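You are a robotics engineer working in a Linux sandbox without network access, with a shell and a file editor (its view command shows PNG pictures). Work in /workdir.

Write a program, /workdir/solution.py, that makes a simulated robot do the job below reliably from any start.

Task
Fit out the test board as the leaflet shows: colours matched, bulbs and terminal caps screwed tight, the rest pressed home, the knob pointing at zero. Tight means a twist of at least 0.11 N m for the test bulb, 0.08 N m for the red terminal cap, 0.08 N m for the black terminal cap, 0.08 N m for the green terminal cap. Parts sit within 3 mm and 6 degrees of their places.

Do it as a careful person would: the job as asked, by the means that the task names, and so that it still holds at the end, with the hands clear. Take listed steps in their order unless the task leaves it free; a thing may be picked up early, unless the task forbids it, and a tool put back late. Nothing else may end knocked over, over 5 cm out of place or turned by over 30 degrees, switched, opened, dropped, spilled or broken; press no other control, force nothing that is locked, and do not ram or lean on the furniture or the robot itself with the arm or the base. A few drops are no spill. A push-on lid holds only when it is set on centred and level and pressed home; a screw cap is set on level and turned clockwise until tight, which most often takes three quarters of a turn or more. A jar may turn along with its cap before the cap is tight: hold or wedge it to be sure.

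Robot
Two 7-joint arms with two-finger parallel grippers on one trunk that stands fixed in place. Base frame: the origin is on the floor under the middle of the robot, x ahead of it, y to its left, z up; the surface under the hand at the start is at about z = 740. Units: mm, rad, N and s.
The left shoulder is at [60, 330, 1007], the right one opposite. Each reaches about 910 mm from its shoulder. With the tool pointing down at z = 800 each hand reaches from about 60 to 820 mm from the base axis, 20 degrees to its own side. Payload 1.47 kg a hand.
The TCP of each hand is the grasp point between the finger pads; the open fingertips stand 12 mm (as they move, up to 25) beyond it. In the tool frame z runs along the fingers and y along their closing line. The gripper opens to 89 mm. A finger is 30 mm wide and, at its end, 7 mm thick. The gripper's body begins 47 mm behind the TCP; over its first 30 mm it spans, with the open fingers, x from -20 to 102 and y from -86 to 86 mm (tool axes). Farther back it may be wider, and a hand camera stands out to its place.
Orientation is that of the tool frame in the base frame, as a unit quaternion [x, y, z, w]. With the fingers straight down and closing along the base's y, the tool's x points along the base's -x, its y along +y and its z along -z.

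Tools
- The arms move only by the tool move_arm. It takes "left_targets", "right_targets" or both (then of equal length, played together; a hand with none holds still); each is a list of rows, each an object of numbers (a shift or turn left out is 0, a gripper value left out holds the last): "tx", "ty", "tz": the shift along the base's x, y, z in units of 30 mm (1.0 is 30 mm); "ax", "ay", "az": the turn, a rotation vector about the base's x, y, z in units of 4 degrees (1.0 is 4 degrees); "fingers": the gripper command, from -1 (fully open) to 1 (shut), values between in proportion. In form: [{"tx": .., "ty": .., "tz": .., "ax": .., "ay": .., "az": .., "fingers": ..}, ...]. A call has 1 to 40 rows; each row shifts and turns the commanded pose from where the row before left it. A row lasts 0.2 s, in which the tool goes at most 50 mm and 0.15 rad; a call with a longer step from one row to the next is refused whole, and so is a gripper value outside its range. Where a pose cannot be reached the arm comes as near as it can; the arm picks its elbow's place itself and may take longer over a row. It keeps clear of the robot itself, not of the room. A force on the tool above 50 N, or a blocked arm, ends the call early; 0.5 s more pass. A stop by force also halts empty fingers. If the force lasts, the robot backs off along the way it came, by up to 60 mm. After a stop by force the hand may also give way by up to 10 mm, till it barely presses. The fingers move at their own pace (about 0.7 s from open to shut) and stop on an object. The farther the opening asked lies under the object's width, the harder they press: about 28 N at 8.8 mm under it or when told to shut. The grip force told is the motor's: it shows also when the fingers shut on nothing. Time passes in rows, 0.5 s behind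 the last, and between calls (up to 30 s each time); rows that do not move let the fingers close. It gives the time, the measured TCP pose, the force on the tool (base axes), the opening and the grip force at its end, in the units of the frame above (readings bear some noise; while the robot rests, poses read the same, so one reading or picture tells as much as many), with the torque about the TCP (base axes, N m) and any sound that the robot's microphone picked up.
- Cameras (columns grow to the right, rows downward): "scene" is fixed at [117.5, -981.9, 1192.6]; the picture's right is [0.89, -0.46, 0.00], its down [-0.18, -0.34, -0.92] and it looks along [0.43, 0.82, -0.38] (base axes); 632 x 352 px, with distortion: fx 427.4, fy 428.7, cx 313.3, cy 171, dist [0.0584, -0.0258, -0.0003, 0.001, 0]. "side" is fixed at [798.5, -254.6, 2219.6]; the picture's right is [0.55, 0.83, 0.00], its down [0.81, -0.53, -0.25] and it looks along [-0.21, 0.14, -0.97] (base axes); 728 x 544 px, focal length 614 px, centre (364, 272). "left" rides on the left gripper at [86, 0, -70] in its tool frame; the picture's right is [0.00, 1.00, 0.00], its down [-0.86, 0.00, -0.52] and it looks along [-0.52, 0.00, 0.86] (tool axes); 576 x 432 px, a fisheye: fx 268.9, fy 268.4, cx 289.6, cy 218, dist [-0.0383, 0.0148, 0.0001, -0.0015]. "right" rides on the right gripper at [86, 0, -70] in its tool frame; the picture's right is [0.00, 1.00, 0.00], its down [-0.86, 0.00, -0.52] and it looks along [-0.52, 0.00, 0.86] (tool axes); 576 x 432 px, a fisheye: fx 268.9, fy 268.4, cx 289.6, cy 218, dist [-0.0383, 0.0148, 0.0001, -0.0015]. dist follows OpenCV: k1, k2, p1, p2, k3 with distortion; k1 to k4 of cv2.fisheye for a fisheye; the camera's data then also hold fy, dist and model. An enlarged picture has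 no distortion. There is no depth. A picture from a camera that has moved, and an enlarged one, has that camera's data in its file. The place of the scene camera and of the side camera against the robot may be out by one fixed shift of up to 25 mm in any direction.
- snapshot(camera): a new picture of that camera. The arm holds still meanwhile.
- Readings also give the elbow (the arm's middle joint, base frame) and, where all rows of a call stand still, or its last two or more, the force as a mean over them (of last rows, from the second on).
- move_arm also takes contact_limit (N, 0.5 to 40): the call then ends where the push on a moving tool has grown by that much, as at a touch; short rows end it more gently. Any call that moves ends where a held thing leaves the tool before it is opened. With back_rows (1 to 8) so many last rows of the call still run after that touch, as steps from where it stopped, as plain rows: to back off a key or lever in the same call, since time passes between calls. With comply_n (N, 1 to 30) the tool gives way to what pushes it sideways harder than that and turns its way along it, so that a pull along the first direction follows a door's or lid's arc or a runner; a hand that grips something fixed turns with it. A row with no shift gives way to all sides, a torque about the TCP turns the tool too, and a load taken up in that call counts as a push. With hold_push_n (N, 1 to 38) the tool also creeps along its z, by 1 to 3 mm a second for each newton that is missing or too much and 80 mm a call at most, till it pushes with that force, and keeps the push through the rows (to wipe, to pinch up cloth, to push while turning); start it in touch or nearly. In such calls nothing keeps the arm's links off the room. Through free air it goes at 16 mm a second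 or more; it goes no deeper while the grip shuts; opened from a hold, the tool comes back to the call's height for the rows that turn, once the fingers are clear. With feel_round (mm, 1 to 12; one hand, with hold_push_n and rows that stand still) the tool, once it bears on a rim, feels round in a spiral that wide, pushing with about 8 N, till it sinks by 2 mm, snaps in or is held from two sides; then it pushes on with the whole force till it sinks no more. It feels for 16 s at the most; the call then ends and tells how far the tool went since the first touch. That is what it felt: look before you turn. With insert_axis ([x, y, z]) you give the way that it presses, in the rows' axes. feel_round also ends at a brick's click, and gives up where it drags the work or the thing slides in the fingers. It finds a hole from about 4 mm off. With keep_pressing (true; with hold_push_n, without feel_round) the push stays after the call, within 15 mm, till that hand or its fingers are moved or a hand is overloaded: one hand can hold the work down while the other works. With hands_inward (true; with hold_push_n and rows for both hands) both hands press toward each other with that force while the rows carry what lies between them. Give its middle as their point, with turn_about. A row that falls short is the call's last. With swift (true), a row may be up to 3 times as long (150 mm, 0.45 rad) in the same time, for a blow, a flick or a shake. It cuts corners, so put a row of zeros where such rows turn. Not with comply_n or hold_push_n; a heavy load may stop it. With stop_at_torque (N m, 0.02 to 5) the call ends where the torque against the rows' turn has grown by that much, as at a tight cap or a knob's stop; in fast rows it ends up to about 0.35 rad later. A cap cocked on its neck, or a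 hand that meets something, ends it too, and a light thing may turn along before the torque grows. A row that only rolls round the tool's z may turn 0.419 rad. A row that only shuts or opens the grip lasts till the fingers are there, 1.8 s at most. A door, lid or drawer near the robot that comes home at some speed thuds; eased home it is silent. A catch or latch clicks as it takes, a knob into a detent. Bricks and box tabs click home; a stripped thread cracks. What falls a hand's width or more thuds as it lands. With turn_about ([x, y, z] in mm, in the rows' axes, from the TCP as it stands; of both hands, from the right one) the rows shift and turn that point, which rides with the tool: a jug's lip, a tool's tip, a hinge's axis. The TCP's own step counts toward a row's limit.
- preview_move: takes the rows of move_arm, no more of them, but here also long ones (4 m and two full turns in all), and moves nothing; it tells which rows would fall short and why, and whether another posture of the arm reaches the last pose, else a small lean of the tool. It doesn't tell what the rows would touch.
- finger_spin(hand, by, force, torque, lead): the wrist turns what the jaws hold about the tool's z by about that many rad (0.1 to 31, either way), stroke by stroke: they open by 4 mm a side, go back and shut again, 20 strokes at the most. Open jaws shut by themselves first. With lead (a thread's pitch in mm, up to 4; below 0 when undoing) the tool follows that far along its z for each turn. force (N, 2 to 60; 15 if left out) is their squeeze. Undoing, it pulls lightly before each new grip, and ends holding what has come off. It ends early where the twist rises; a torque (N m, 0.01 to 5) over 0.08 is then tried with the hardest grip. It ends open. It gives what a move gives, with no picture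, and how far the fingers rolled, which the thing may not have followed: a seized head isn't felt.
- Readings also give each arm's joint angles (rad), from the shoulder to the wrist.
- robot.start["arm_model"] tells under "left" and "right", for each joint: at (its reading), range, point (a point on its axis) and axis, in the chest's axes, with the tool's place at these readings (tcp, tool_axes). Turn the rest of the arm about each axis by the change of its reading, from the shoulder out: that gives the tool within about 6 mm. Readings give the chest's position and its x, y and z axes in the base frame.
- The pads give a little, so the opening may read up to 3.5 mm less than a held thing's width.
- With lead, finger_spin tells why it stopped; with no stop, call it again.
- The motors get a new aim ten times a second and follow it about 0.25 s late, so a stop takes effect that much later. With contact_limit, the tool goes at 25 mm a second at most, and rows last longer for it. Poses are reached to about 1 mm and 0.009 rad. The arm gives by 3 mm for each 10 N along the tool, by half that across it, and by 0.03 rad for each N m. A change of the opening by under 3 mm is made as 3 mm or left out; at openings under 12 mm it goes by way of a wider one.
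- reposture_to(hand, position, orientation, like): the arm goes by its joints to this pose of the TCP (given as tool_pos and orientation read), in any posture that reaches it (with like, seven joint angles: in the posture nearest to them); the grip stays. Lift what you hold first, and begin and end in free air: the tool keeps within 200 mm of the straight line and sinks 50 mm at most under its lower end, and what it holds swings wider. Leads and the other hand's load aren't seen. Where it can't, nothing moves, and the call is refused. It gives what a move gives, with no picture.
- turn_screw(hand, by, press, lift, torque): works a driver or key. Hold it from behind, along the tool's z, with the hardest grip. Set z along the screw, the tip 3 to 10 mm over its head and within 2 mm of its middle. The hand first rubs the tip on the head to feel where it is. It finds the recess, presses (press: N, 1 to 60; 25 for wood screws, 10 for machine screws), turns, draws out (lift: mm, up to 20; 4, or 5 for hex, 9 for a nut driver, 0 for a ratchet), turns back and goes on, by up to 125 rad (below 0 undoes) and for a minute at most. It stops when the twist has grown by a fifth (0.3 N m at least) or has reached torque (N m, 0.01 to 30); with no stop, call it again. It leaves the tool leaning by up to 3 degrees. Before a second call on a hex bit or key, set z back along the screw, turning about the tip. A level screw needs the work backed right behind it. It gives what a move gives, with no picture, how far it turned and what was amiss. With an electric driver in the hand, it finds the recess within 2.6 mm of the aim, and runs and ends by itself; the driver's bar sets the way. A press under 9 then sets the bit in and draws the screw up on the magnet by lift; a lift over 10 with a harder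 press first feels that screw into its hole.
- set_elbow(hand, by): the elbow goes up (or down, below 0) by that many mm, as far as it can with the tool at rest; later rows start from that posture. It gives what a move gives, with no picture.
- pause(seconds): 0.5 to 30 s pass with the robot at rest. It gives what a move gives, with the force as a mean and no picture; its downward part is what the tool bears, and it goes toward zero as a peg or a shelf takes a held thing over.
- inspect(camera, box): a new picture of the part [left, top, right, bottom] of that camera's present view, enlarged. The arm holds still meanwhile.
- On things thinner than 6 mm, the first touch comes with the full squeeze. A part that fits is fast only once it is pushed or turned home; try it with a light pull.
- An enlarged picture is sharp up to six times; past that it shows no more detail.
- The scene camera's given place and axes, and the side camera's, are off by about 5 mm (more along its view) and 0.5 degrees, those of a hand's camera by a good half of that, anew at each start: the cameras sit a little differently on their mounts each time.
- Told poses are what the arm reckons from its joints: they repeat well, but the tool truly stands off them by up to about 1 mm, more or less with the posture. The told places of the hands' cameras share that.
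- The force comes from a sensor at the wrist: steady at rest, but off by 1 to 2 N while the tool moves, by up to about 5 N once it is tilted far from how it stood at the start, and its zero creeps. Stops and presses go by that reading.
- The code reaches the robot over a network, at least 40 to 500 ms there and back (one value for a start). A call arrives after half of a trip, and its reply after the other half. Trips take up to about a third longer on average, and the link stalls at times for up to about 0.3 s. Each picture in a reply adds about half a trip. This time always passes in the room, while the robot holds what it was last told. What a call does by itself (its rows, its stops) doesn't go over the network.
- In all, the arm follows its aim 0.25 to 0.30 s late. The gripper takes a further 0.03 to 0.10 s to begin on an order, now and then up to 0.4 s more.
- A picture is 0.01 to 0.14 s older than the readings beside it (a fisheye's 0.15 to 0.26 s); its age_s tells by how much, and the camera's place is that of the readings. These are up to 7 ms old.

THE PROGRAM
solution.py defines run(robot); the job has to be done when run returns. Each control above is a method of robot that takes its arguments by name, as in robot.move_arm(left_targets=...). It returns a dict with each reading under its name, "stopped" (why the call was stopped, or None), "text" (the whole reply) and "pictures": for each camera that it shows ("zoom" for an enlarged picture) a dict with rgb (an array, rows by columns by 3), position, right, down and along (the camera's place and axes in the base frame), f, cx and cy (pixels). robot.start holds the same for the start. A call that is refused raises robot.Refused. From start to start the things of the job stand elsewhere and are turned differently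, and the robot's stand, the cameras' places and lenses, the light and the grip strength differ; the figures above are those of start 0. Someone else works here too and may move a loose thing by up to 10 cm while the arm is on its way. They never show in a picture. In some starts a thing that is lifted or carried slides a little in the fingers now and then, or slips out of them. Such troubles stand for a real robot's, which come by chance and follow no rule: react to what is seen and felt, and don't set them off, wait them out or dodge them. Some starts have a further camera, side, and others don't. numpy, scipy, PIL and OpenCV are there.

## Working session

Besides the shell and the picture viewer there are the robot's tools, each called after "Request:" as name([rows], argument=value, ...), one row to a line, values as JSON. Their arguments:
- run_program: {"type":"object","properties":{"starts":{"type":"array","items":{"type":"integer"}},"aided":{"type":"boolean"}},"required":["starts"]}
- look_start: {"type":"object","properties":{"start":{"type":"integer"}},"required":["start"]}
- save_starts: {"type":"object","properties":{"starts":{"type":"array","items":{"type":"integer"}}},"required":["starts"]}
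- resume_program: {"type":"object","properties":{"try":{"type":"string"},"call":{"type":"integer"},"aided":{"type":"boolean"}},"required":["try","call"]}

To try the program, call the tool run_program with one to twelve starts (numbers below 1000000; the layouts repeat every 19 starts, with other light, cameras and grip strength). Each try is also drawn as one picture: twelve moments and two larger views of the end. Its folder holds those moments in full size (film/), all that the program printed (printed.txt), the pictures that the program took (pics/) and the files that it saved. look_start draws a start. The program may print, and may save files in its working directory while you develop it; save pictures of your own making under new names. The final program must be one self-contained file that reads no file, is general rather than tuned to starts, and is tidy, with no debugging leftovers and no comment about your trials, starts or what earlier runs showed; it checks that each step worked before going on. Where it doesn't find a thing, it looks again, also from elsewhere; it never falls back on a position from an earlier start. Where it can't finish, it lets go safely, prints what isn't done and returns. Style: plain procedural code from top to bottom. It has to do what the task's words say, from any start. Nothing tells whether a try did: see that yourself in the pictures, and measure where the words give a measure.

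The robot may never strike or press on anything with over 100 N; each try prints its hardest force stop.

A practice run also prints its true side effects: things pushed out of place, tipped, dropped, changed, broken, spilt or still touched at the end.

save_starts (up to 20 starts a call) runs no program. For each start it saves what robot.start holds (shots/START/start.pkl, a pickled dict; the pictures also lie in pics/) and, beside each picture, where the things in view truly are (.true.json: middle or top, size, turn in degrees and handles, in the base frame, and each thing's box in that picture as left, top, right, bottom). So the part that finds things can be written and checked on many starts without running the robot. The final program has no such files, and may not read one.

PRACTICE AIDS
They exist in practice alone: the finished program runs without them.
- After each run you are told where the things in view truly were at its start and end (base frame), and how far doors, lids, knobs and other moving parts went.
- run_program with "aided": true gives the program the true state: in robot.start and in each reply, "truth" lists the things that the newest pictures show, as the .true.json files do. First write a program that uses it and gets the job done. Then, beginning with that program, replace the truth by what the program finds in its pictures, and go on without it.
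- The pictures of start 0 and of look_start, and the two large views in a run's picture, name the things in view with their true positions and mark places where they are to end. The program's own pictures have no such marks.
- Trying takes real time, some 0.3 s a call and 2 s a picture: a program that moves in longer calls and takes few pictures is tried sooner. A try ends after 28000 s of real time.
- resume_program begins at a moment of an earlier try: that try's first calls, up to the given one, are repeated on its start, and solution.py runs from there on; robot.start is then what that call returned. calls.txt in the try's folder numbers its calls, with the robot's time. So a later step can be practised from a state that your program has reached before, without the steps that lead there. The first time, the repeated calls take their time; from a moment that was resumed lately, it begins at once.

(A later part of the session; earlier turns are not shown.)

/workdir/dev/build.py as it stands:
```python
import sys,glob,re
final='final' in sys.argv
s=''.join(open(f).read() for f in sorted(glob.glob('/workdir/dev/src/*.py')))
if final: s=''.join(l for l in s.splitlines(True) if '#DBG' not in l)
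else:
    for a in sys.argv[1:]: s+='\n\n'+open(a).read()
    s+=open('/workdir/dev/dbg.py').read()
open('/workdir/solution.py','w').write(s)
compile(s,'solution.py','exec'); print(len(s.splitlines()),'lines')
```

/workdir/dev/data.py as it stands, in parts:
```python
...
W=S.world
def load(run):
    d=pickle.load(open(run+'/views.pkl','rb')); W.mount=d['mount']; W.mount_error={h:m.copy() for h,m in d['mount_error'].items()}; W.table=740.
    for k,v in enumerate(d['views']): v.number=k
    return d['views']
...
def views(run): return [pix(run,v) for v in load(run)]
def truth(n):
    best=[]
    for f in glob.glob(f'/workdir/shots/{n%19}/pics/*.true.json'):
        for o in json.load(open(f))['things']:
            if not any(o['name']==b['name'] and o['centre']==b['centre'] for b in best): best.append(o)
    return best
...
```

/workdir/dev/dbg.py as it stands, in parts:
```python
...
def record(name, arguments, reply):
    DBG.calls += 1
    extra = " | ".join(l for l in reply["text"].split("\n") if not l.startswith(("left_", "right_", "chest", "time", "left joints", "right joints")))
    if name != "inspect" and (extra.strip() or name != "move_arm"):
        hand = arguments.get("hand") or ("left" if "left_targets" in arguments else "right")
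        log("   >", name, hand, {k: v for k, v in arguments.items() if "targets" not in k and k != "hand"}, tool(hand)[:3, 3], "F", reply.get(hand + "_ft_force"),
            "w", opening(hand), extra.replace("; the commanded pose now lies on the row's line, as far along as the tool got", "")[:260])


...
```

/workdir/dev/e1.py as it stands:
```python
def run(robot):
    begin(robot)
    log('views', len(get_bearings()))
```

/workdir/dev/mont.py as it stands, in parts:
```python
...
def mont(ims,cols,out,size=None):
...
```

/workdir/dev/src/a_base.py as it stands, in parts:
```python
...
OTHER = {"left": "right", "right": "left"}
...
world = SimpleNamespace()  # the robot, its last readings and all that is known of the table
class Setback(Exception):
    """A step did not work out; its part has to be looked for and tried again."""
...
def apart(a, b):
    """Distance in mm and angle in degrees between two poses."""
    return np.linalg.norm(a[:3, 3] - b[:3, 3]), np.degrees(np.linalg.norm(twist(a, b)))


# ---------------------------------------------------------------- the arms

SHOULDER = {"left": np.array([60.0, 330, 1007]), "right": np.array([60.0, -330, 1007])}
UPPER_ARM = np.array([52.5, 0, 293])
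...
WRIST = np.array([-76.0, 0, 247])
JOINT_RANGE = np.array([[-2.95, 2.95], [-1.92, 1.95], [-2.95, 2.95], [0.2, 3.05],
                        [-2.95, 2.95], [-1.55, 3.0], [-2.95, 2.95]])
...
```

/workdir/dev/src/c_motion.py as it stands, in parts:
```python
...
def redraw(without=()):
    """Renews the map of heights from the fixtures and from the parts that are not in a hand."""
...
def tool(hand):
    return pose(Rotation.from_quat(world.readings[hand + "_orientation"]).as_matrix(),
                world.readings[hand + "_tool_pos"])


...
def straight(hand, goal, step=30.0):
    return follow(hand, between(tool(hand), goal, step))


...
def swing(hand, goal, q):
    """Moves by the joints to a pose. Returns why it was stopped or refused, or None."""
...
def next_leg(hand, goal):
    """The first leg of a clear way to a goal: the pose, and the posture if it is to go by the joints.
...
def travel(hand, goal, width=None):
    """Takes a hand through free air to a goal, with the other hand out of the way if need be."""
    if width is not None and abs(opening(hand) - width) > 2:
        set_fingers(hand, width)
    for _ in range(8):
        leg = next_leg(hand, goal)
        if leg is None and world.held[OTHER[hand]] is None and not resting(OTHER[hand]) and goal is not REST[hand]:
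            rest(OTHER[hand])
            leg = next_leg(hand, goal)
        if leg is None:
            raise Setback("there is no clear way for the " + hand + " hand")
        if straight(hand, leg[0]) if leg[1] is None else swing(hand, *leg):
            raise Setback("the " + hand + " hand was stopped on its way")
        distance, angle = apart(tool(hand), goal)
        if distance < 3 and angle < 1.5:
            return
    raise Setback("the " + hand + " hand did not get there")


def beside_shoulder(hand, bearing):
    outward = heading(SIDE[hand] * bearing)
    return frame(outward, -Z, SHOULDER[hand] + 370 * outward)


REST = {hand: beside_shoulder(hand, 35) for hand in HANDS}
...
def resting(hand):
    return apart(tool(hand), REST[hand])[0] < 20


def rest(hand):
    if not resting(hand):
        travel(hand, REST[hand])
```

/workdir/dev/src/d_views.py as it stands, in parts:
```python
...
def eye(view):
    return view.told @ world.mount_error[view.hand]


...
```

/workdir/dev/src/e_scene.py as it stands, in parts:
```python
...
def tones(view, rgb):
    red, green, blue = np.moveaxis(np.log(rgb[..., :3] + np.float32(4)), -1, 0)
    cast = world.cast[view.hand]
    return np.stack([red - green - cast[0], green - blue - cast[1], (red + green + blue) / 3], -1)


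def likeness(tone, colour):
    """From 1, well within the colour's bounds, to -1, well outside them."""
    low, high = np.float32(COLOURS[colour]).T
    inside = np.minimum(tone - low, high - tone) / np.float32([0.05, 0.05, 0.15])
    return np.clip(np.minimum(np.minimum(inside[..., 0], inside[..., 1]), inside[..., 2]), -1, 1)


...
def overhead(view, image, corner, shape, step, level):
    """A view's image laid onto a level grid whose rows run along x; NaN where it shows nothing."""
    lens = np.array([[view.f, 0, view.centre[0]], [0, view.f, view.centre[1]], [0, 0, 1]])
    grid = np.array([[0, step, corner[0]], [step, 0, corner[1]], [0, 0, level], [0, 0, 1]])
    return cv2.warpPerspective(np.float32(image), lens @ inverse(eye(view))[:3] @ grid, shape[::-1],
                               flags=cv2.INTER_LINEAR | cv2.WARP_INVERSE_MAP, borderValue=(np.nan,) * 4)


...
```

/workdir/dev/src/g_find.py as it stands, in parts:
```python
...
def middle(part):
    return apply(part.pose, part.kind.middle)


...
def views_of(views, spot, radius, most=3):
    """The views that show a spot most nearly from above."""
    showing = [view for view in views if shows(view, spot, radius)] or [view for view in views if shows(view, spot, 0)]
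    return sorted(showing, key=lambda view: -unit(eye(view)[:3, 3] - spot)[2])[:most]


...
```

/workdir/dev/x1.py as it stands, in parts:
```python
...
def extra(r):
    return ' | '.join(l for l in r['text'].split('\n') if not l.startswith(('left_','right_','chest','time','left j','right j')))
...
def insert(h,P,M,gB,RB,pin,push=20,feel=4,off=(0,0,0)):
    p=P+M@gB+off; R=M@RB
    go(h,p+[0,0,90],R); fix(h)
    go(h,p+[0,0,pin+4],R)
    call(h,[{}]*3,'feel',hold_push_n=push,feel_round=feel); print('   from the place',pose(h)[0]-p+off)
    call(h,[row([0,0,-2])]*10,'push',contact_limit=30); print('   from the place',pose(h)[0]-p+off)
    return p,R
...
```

```bash
cd /workdir && sed -n '/^\[5[0-9] /,$p' runs/013_start10/log.txt | cut -c1-250 | grep -v "true_up\|table"; grep -B3 -A3 refused runs/013_start16/log.txt | cut -c1-200
```

```text
[50 72] swing right [357.17  66.16 898.49] dq [ 1.55  1.19  0.13 -0.75 -0.1  -0.06  2.12]
[51 77]    > reposture_to right {'position': [357.16631514491837, 66.15786510521593, 898.488735231666], 'like': [1.0074926840599852, 0.2506377001687644, 0.007189731186644649, 1.916174855730219, -0.23161206715688745, 1.1177485029761929, 2.249999999999
[52 77] swing right [286.26  29.47 867.02] dq [ 0.22 -0.15  0.06  0.38 -0.54 -0.08 -0.66]
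[53 79]    > reposture_to right {'position': [286.2559881858997, 29.47046947744063, 867.0233234420027], 'like': [1.2005597283988445, 0.104673510130198, 0.10110201359898605, 2.2973218452275046, -0.7822037658463258, 1.0456000011915236, 1.59999999999998
[54 79] swing right [307.57 -72.72 854.26] dq [ 1.17 -0.65 -1.37  0.75  1.73 -1.83 -2.48]
[55 83]    > reposture_to right {'position': [307.5662301982364, -72.71892605579933, 854.263391520388], 'like': [2.279536194011339, -0.5426425317120992, -1.1714310100137948, 3.046852789417252, 0.9366477525313738, -0.7843481706458779, -0.8750000000000
[56 83] swing right [446.05 -21.81 898.49] dq [-1.61  0.72  1.11 -1.14 -0.64  1.84 -1.46]
[57 86]    > reposture_to right {'position': [446.0501965954586, -21.806777951173487, 898.488735231666], 'like': [0.5856545480665054, 0.24692423389511112, 0.001149270353697875, 1.9212783624706753, 0.22933940213634496, 1.116313715354413, -2.2500000000
[58 86] swing right [ 363.09 -542.22 1007.  ] dq [-1.2  -0.61  0.    0.36 -0.23  0.1   2.25]
[59 90]    > reposture_to right {'position': [363.08625638692695, -542.223281449887, 1007.0], 'like': [-0.6108652381980483, -0.3603117004376408, 2.8812706448817203e-14, 2.2841351817782836, 1.0826014743259797e-14, 1.2177691722491506, -9.76996261670137
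[59 90] swing left [446.18  35.36 898.71] dq [ 0.97  0.59  0.19 -0.33  0.28 -0.11 -2.3 ]
[60 94]    > reposture_to left {'position': [446.1780793502392, 35.357565666119, 898.709002255122], 'like': [0.5283724090212902, 0.2216811891619755, 0.03798324869829989, 1.955255344116149, 0.22089872062453414, 1.1075263242810083, -2.2500000000000018]
[61 94] swing left [408.36 106.09 867.26] dq [-0.42 -0.15  0.12  0.39  0.56 -0.08  0.64]
[62 96]    > reposture_to left {'position': [408.3584653694285, 106.08650490653432, 867.2613281694943], 'like': [0.04042154352483074, 0.0742688894946631, 0.23544425382209813, 2.338976019289856, 0.7611973597204811, 1.024708108823031, -1.60000000000000
[64 97] swing left [305.94  84.2  890.  ] dq [ 0.01 -0.52  0.11  0.72 -1.98 -1.5   2.54]
[65 101]    > reposture_to left {'position': [305.9420518838009, 84.20475043935596, 890.0], 'like': [0.07834411397975556, -0.4957875797335866, 0.3135800819193732, 3.045461405692466, -1.228877291521685, -0.4196835965954846, 0.9749999999999868], 'orien
[66 102]    > move_arm left {} [306.5  84.4 868.4] F [0.2, 0.0, -0.6] w 88.70 left hand out of reach, approached as far as the arm can: row 2 (row 2: the arm would meet the robot's body; short by 15.0 mm and 0.0 rad)
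[67 103]    > move_arm left {} [306.6  84.5 867.3] F [0.2, 0.5, -0.4] w 88.70 left hand out of reach, approached as far as the arm can: row 1 (row 1: the arm would meet the robot's body; short by 13.0 mm and 0.0 rad)
[68 104]    > move_arm left {} [306.7  84.4 867.5] F [0.4, 0.4, -0.4] w 88.70 left hand out of reach, approached as far as the arm can: row 1 (row 1: the arm would meet the robot's body; short by 13.0 mm and 0.0 rad)
[69 105]    > move_arm left {} [306.7  84.4 867.4] F [0.5, 0.1, -0.4] w 88.70 left hand out of reach, approached as far as the arm can: row 1 (row 1: the arm would meet the robot's body; short by 13.0 mm and 0.0 rad)
[70 106]    > move_arm left {} [306.7  84.4 867.4] F [0.2, -0.1, -0.6] w 88.70 left hand out of reach, approached as far as the arm can: row 1 (row 1: the arm would meet the robot's body; short by 13.0 mm and 0.0 rad)
[71 107]    > move_arm left {} [306.7  84.4 867.4] F [0.2, 0.3, -0.5] w 88.70 left hand out of reach, approached as far as the arm can: row 1 (row 1: the arm would meet the robot's body; short by 13.0 mm and 0.0 rad)
[71 107] look failed [385.6    6.   787.53]
[72 108]    > move_arm left {} [306.7  84.4 867.4] F [0.4, 0.3, -0.6] w 88.70 left hand out of reach, approached as far as the arm can: row 1 (row 1: the arm would meet the robot's body; short by 14.0 mm and 0.105 rad)
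[73 109]    > move_arm left {} [306.7  84.4 867.4] F [0.3, 0.4, -0.6] w 88.70 left hand out of reach, approached as far as the arm can: row 1 (row 1: the arm would meet the robot's body; short by 14.0 mm and 0.105 rad)
[74 110]    > move_arm left {} [306.7  84.4 867.4] F [0.5, 0.2, -0.6] w 88.70 left hand out of reach, approached as far as the arm can: row 1 (row 1: the arm would meet the robot's body; short by 14.0 mm and 0.105 rad)
[75 111]    > move_arm left {} [306.7  84.4 867.4] F [0.3, 0.1, -0.4] w 88.70 left hand out of reach, approached as far as the arm can: row 1 (row 1: the arm would meet the robot's body; short by 14.0 mm and 0.105 rad)
[76 112]    > move_arm left {} [306.7  84.4 867.4] F [0.2, 0.3, -0.5] w 88.70 left hand out of reach, approached as far as the arm can: row 1 (row 1: the arm would meet the robot's body; short by 14.0 mm and 0.105 rad)
[77 113]    > move_arm left {} [306.7  84.4 867.4] F [0.3, 0.2, -0.5] w 88.70 left hand out of reach, approached as far as the arm can: row 1 (row 1: the arm would meet the robot's body; short by 14.0 mm and 0.105 rad)
[78 114]    > move_arm left {} [306.7  84.4 867.4] F [0.3, 0.2, -0.5] w 88.70 left hand out of reach, approached as far as the arm can: row 1 (row 1: the arm would meet the robot's body; short by 14.0 mm and 0.105 rad)
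[79 114]    > move_arm left {} [306.7  84.4 867.5] F [0.2, 0.3, -0.6] w 88.70 left hand out of reach, approached as far as the arm can: row 1 (row 1: the arm would meet the robot's body; short by 14.0 mm and 0.105 rad)
[79 114] look failed [385.6    6.   787.53]
[85 123] swing left [ 323.48   22.34 1040.25] dq [ 0.36 -0.54  0.51  0.7   2.15  0.76 -0.22]
[85 123] refused it found no way there; nothing moved
[85 123] look failed [385.6    6.   787.53]
[85 123] swing left [ 327.67   31.38 1040.25] dq [ 0.36 -0.58  0.49  0.7   2.07  0.8  -0.19]
[85 123] refused it found no way there; nothing moved
[85 123] look failed [385.6    6.   787.53]
[85 123] look failed [385.6    6.   787.53]
[85 123] swing left [304.87  43.85 969.6 ] dq [ 1.75 -0.19 -1.23  0.68  0.07  1.62  0.21]
[86 127]    > reposture_to left {'position': [304.87217500731845, 43.85385740408638, 969.604501127561], 'like': [1.3897116439134753, -0.8938415829336683, -0.6225398890794006, 3.011764325366288, -2.305706402190859, 0.572579892162917, 2.499999999999981
[86 127] swing left [320.84 -12.39 898.71] dq [-0.36  0.81  0.61 -0.64  1.98  0.24 -1.  ]
[87 130]    > reposture_to left {'position': [320.8443500146369, -12.392285191827238, 898.709002255122], 'like': [1.0336211328102987, -0.08343259320225026, -0.019511994684539354, 2.370036150705322, -0.32768647567926307, 0.8105385760985984, 1.49999999
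[88 130] swing left [ 363.09  542.22 1007.  ] dq [-1.65 -0.28  0.02 -0.09  0.33  0.41 -1.51]
[89 133]    > reposture_to left {'position': [363.08625638692695, 542.223281449887, 1007.0], 'like': [-0.6108652381980483, -0.3603117004376408, 2.8812706448817203e-14, 2.2841351817782836, 1.0826014743259797e-14, 1.2177691722491506, -9.769962616701378
[89 133] views 24
[63 95] swing left [449.43 156.19 871.41] dq [-0.41 -0.11  0.14  0.31  0.46 -0.04  0.75]
[64 97]    > reposture_to left {'position': [449.43214983623807, 156.19222793245004, 871.4080658648155], 'like': [-0.018090756893145737, 0.12936691788514118, 0.1600684631306365, 2.2435012877293445, 0.
[65 97] swing left [348.55 126.96 854.87] dq [-0.87 -0.56  0.96  0.8  -1.67 -1.86  2.32]
[65 97] refused it found no way there; nothing moved
[65 97] look failed [435.6   58.   787.53]
[66 100] swing left [367.27 113.25 990.  ] dq [ 0.79 -0.73 -0.06  0.95  0.23 -1.46  0.71]
[67 102]    > reposture_to left {'position': [367.27355444705427, 113.25356784557552, 990.0], 'like': [0.765596320223467, -0.7743316997473633, 0.07301677272425354, 3.0490727494456045, 0.84932806685699
```

```bash
cd /workdir && python3 - <<'E'
p='/workdir/dev/src/a_base.py'; s=open(p).read()
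s=s.replace("[-2.95, 2.95], [0.2, 3.05],","[-2.95, 2.95], [0.2, 2.9],")
open(p,'w').write(s)
p='/workdir/dev/src/c_motion.py'; s=open(p).read()
old=s[s.index("    for _ in range(8):\n        leg = next_leg"):s.index("def beside_shoulder")]
new='''    misses = 0
    for _ in range(8):
        leg = next_leg(hand, goal)
        if leg is None and world.held[OTHER[hand]] is None and not resting(OTHER[hand]) and goal is not REST[hand]:
            rest(OTHER[hand])
            leg = next_leg(hand, goal)
        if leg is None:
            raise Setback("there is no clear way for the " + hand + " hand")
        if straight(hand, leg[0]) if leg[1] is None else swing(hand, *leg):
            raise Setback("the " + hand + " hand was stopped on its way")
        if close(tool(hand), goal, 3, 1.5):
            return
        misses += not close(tool(hand), leg[0], 3, 1.5)
        if misses > 1:
            break
    raise Setback("the " + hand + " hand did not get there")


'''
s=s.replace(old,new)
open(p,'w').write(s)
p='/workdir/dev/src/a_base.py'; s=open(p).read()
s=s.replace('''

# ---------------------------------------------------------------- the arms''','''

def close(a, b, distance, degrees):
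    return bool(np.less(apart(a, b), (distance, degrees)).all())


# ---------------------------------------------------------------- the arms''')
open(p,'w').write(s)
p='/workdir/dev/dbg.py'; s=open(p).read()
s=s.replace('''if name != "inspect" and (extra.strip() or name != "move_arm"):''','''if name != "inspect" and (extra.strip() or name not in ("move_arm", "reposture_to") or len(arguments) > 1 and name == "move_arm"):''')
s=s.replace('''if "targets" not in k and k != "hand"}''','''if "targets" not in k and k not in ("hand", "like", "position", "orientation", "insert_axis")}''')
open(p,'w').write(s)
E
python3 dev/build.py dev/e1.py
cat > dev/topview.py <<'E'
import sys; sys.path.insert(0,'/workdir/dev')
from data import *
RUN={n:(f'runs/013_start{n}' if n in(4,8) or n>9 else f'runs/012_start{n}') for n in range(19)}
def load_scene(n):
    d=pickle.load(open(f'/workdir/dev/scene{n}.pkl','rb'))
    for k,v in d['world'].items(): setattr(W,k,v)
    K={k.name:k for k in S.KINDS}
    W.parts=[S.SimpleNamespace(kind=K[a],pose=p,grip={},done=False,setbacks=0) for a,p in d['parts']]; W.held=dict.fromkeys(S.HANDS); W.steps=list(S.STEPS); S.redraw()
def top(n,step=1.3):
    V=views(RUN[n])[:24]; load_scene(n); corner=np.array([190.,-680]); shape=(int(760/step),int(1360/step))
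    best=np.full(shape,1e9); im=np.zeros(shape+(3,),np.uint8); g=np.moveaxis(np.indices(shape),0,-1)*step+corner
    for v in V:
        a=S.overhead(v,v.rgb,corner,shape,step,748); d=np.linalg.norm(g-S.eye(v)[:2,3],axis=-1); d[~np.isfinite(a[...,0])]=1e9
        m=d<best; im[m]=a[m]; best[m]=d[m]
    for p in W.parts:
        c=(S.middle(p)[:2]-corner)/step; cv2.circle(im,(int(c[1]),int(c[0])),int(p.kind.radius/step+3),(0,255,255),1)
    return im[::-1,::-1]
if __name__=='__main__':
    mont([top(int(n)) for n in sys.argv[1:]],2,'/workdir/pics/a.png')
E
python3 dev/topview.py 3 12 4 8 13 18; python3 - <<'E'
import pickle,collections,sys
sys.path.insert(0,'/workdir'); import solution as S
for n in range(19):
    c=collections.Counter(k.name for k,_ in S.STEPS); c.subtract(a for a,_ in pickle.load(open(f'/workdir/dev/scene{n}.pkl','rb'))['parts']); print(n,list((+c).elements()),end='; ')
E
```

```text
1448 lines
0 []; 1 []; 2 []; 3 ['orange lens', 'green terminal cap']; 4 ['green terminal cap']; 5 []; 6 []; 7 []; 8 ['green terminal cap']; 9 []; 10 []; 11 []; 12 ['orange lens', 'green terminal cap']; 13 ['green terminal cap']; 14 []; 15 ['orange lens']; 16 []; 17 []; 18 ['green terminal cap']; 
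```

View /workdir/pics/a.png

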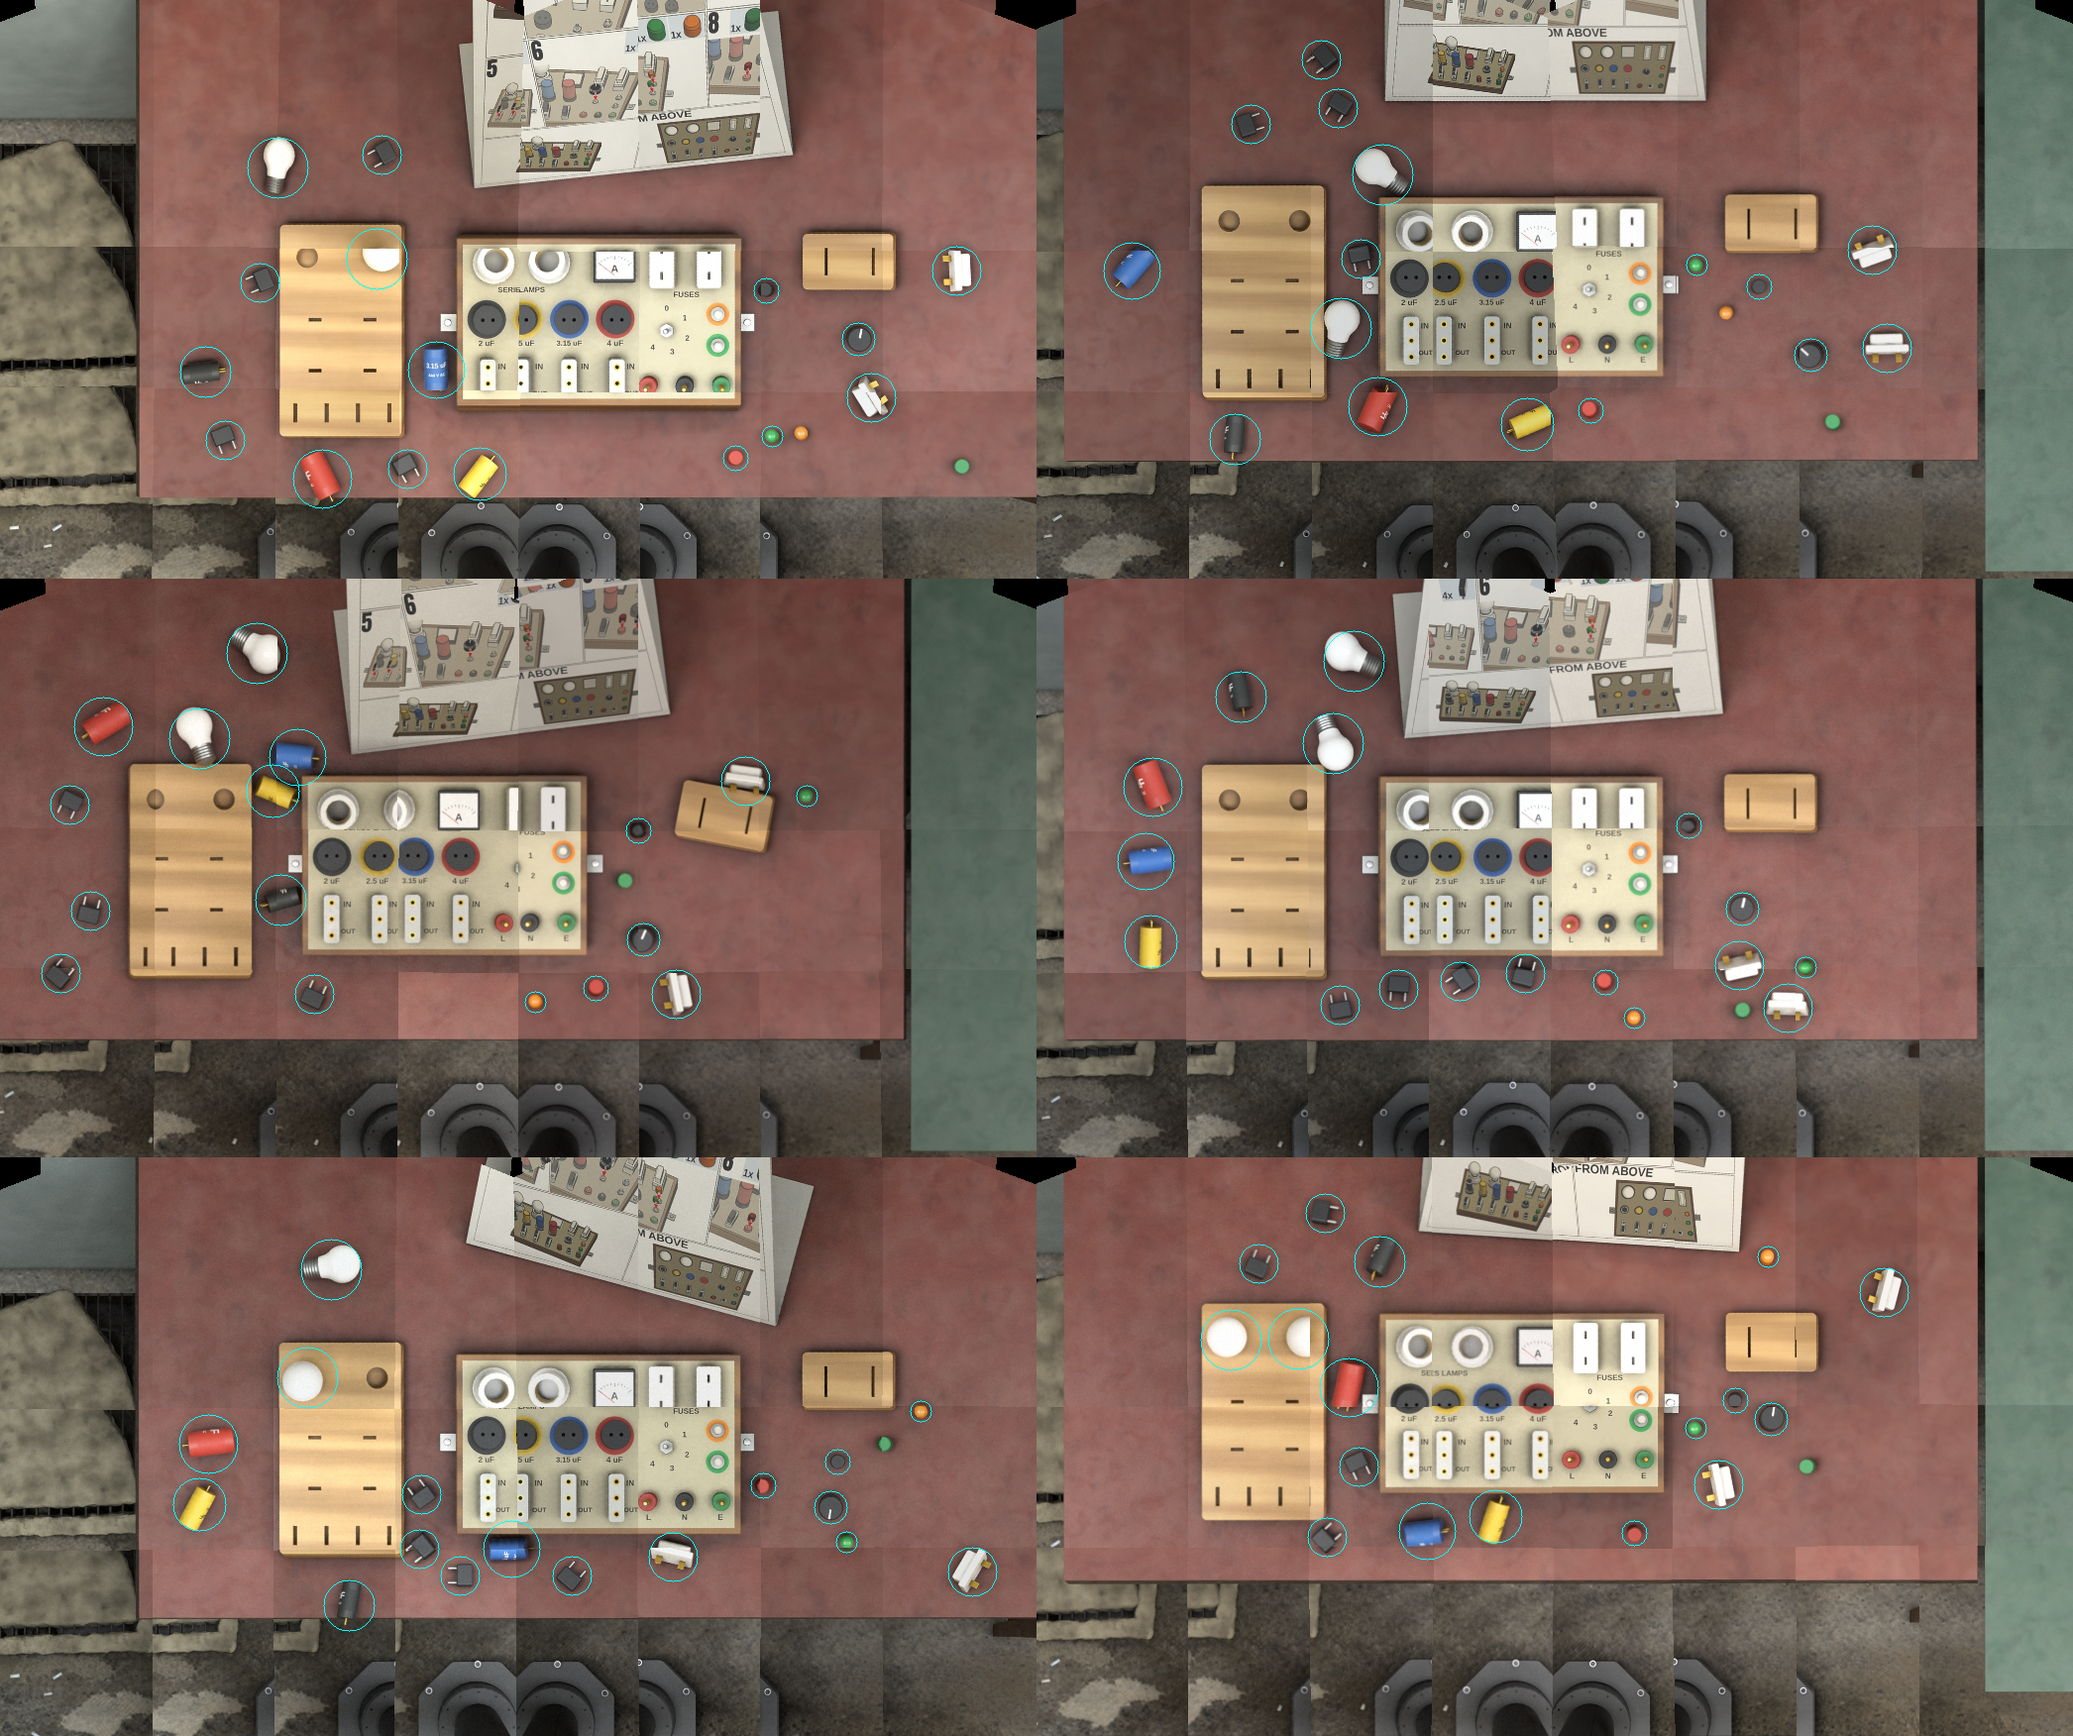

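```bash
cd /workdir && cat > /tmp/t2.py <<'E'
import sys; sys.path.insert(0,'/workdir/dev')
from topview import *
ims=[]
for n in (3,12,15,8):
    V=views(RUN[n])[:24]; load_scene(n)
    c=[np.array(o['centre']) for o in truth(n) if o['name']=='orange lens'][0]
    for v in S.views_of(V,c,20,3):
        a=S.overhead(v,v.rgb,c[:2]-20,(100,100),.4,748); a=np.nan_to_num(a); t=S.tones(v,a)
        m=np.hypot(*np.mgrid[-50:50,-50:50])<19
        print(n,np.percentile(t[m],[5,25,50,75,95],axis=0).T.round(2).tolist(),S.likeness(t,'orange')[m].mean().round(2))
        ims+=[a.astype(np.uint8),((S.likeness(t,'orange')+1)*127).astype(np.uint8)]
    r=W.racks[0].mean(0); v=S.views_of(V,r,20,1)[0]; t=S.tones(v,np.nan_to_num(S.overhead(v,v.rgb,r[:2]-50,(100,100),1,756)))
    print('   wood',np.percentile(t.reshape(-1,3),[5,25,50,75,95],axis=0).T.round(2).tolist())
mont(ims,12,'/workdir/pics/a.png')
E
python3 /tmp/t2.py
```

```text
3 [[0.16, 0.28, 0.36, 0.43, 0.48], [0.32, 0.54, 0.69, 0.82, 0.9], [4.83, 4.94, 5.05, 5.14, 5.32]] 0.7
3 [[0.16, 0.3, 0.38, 0.49, 0.55], [0.32, 0.55, 0.71, 0.95, 1.08], [4.67, 4.86, 5.08, 5.17, 5.36]] 0.72
3 [[0.18, 0.31, 0.4, 0.49, 0.54], [0.32, 0.56, 0.74, 0.91, 1.03], [4.65, 4.82, 5.01, 5.12, 5.32]] 0.74
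   wood [[0.14, 0.18, 0.2, 0.21, 0.22], [0.3, 0.31, 0.32, 0.32, 0.33], [5.18, 5.22, 5.25, 5.32, 5.35]]
12 [[0.23, 0.33, 0.42, 0.46, 0.52], [0.36, 0.58, 0.77, 0.88, 1.0], [4.68, 4.86, 4.97, 5.1, 5.27]] 0.8
12 [[0.31, 0.41, 0.47, 0.52, 0.56], [0.42, 0.63, 0.88, 0.96, 1.04], [4.5, 4.71, 4.88, 5.05, 5.22]] 0.93
12 [[0.23, 0.35, 0.41, 0.48, 0.54], [0.34, 0.58, 0.75, 0.95, 1.05], [4.6, 4.78, 4.97, 5.08, 5.27]] 0.79
   wood [[0.16, 0.17, 0.2, 0.21, 0.22], [0.31, 0.32, 0.34, 0.35, 0.37], [4.88, 4.92, 4.96, 5.06, 5.1]]
15 [[0.17, 0.28, 0.37, 0.45, 0.51], [0.35, 0.54, 0.71, 0.84, 0.99], [4.77, 4.97, 5.1, 5.21, 5.35]] 0.77
15 [[0.16, 0.28, 0.34, 0.46, 0.53], [0.32, 0.58, 0.7, 0.9, 1.06], [4.71, 4.9, 5.09, 5.16, 5.34]] 0.75
15 [[0.22, 0.33, 0.43, 0.52, 0.56], [0.36, 0.55, 0.78, 0.93, 1.05], [4.44, 4.68, 4.91, 5.07, 5.22]] 0.79
   wood [[0.16, 0.17, 0.2, 0.21, 0.22], [0.3, 0.32, 0.33, 0.34, 0.36], [5.13, 5.15, 5.2, 5.28, 5.31]]
8 [[0.21, 0.32, 0.41, 0.44, 0.49], [0.36, 0.51, 0.72, 0.84, 0.95], [4.75, 4.93, 5.01, 5.13, 5.28]] 0.81
8 [[0.18, 0.32, 0.41, 0.49, 0.53], [0.37, 0.6, 0.81, 0.93, 1.05], [4.68, 4.86, 5.0, 5.13, 5.32]] 0.84
8 [[0.24, 0.33, 0.49, 0.56, 0.61], [0.43, 0.59, 0.8, 0.95, 1.04], [4.23, 4.61, 4.89, 5.13, 5.26]] 0.94
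   wood [[0.18, 0.19, 0.21, 0.22, 0.23], [0.32, 0.33, 0.34, 0.36, 0.38], [5.04, 5.08, 5.12, 5.21, 5.26]]
```

```bash
cd /workdir && ls dev dev/src && wc -l dev/src/*.py
```

```text
dev:
ba.py
build.py
cal0.pkl
cam0.py
data.py
dbg.py
e1.py
evaldet.py
fake.py
kin.py
mont.py
scene0.pkl
scene1.pkl
scene10.pkl
scene11.pkl
scene12.pkl
scene13.pkl
scene14.pkl
scene15.pkl
scene16.pkl
scene17.pkl
scene18.pkl
scene2.pkl
scene3.pkl
scene4.pkl
scene5.pkl
scene6.pkl
scene7.pkl
scene8.pkl
scene9.pkl
show.py
src
topview.py
x0.py
x1.py

dev/src:
a_base.py
b_shapes.py
c_motion.py
d_views.py
e_scene.py
f_fit.py
g_find.py
h_plan.py
  168 dev/src/a_base.py
  164 dev/src/b_shapes.py
  260 dev/src/c_motion.py
   93 dev/src/d_views.py
  233 dev/src/e_scene.py
  113 dev/src/f_fit.py
  155 dev/src/g_find.py
  212 dev/src/h_plan.py
 1398 total
```

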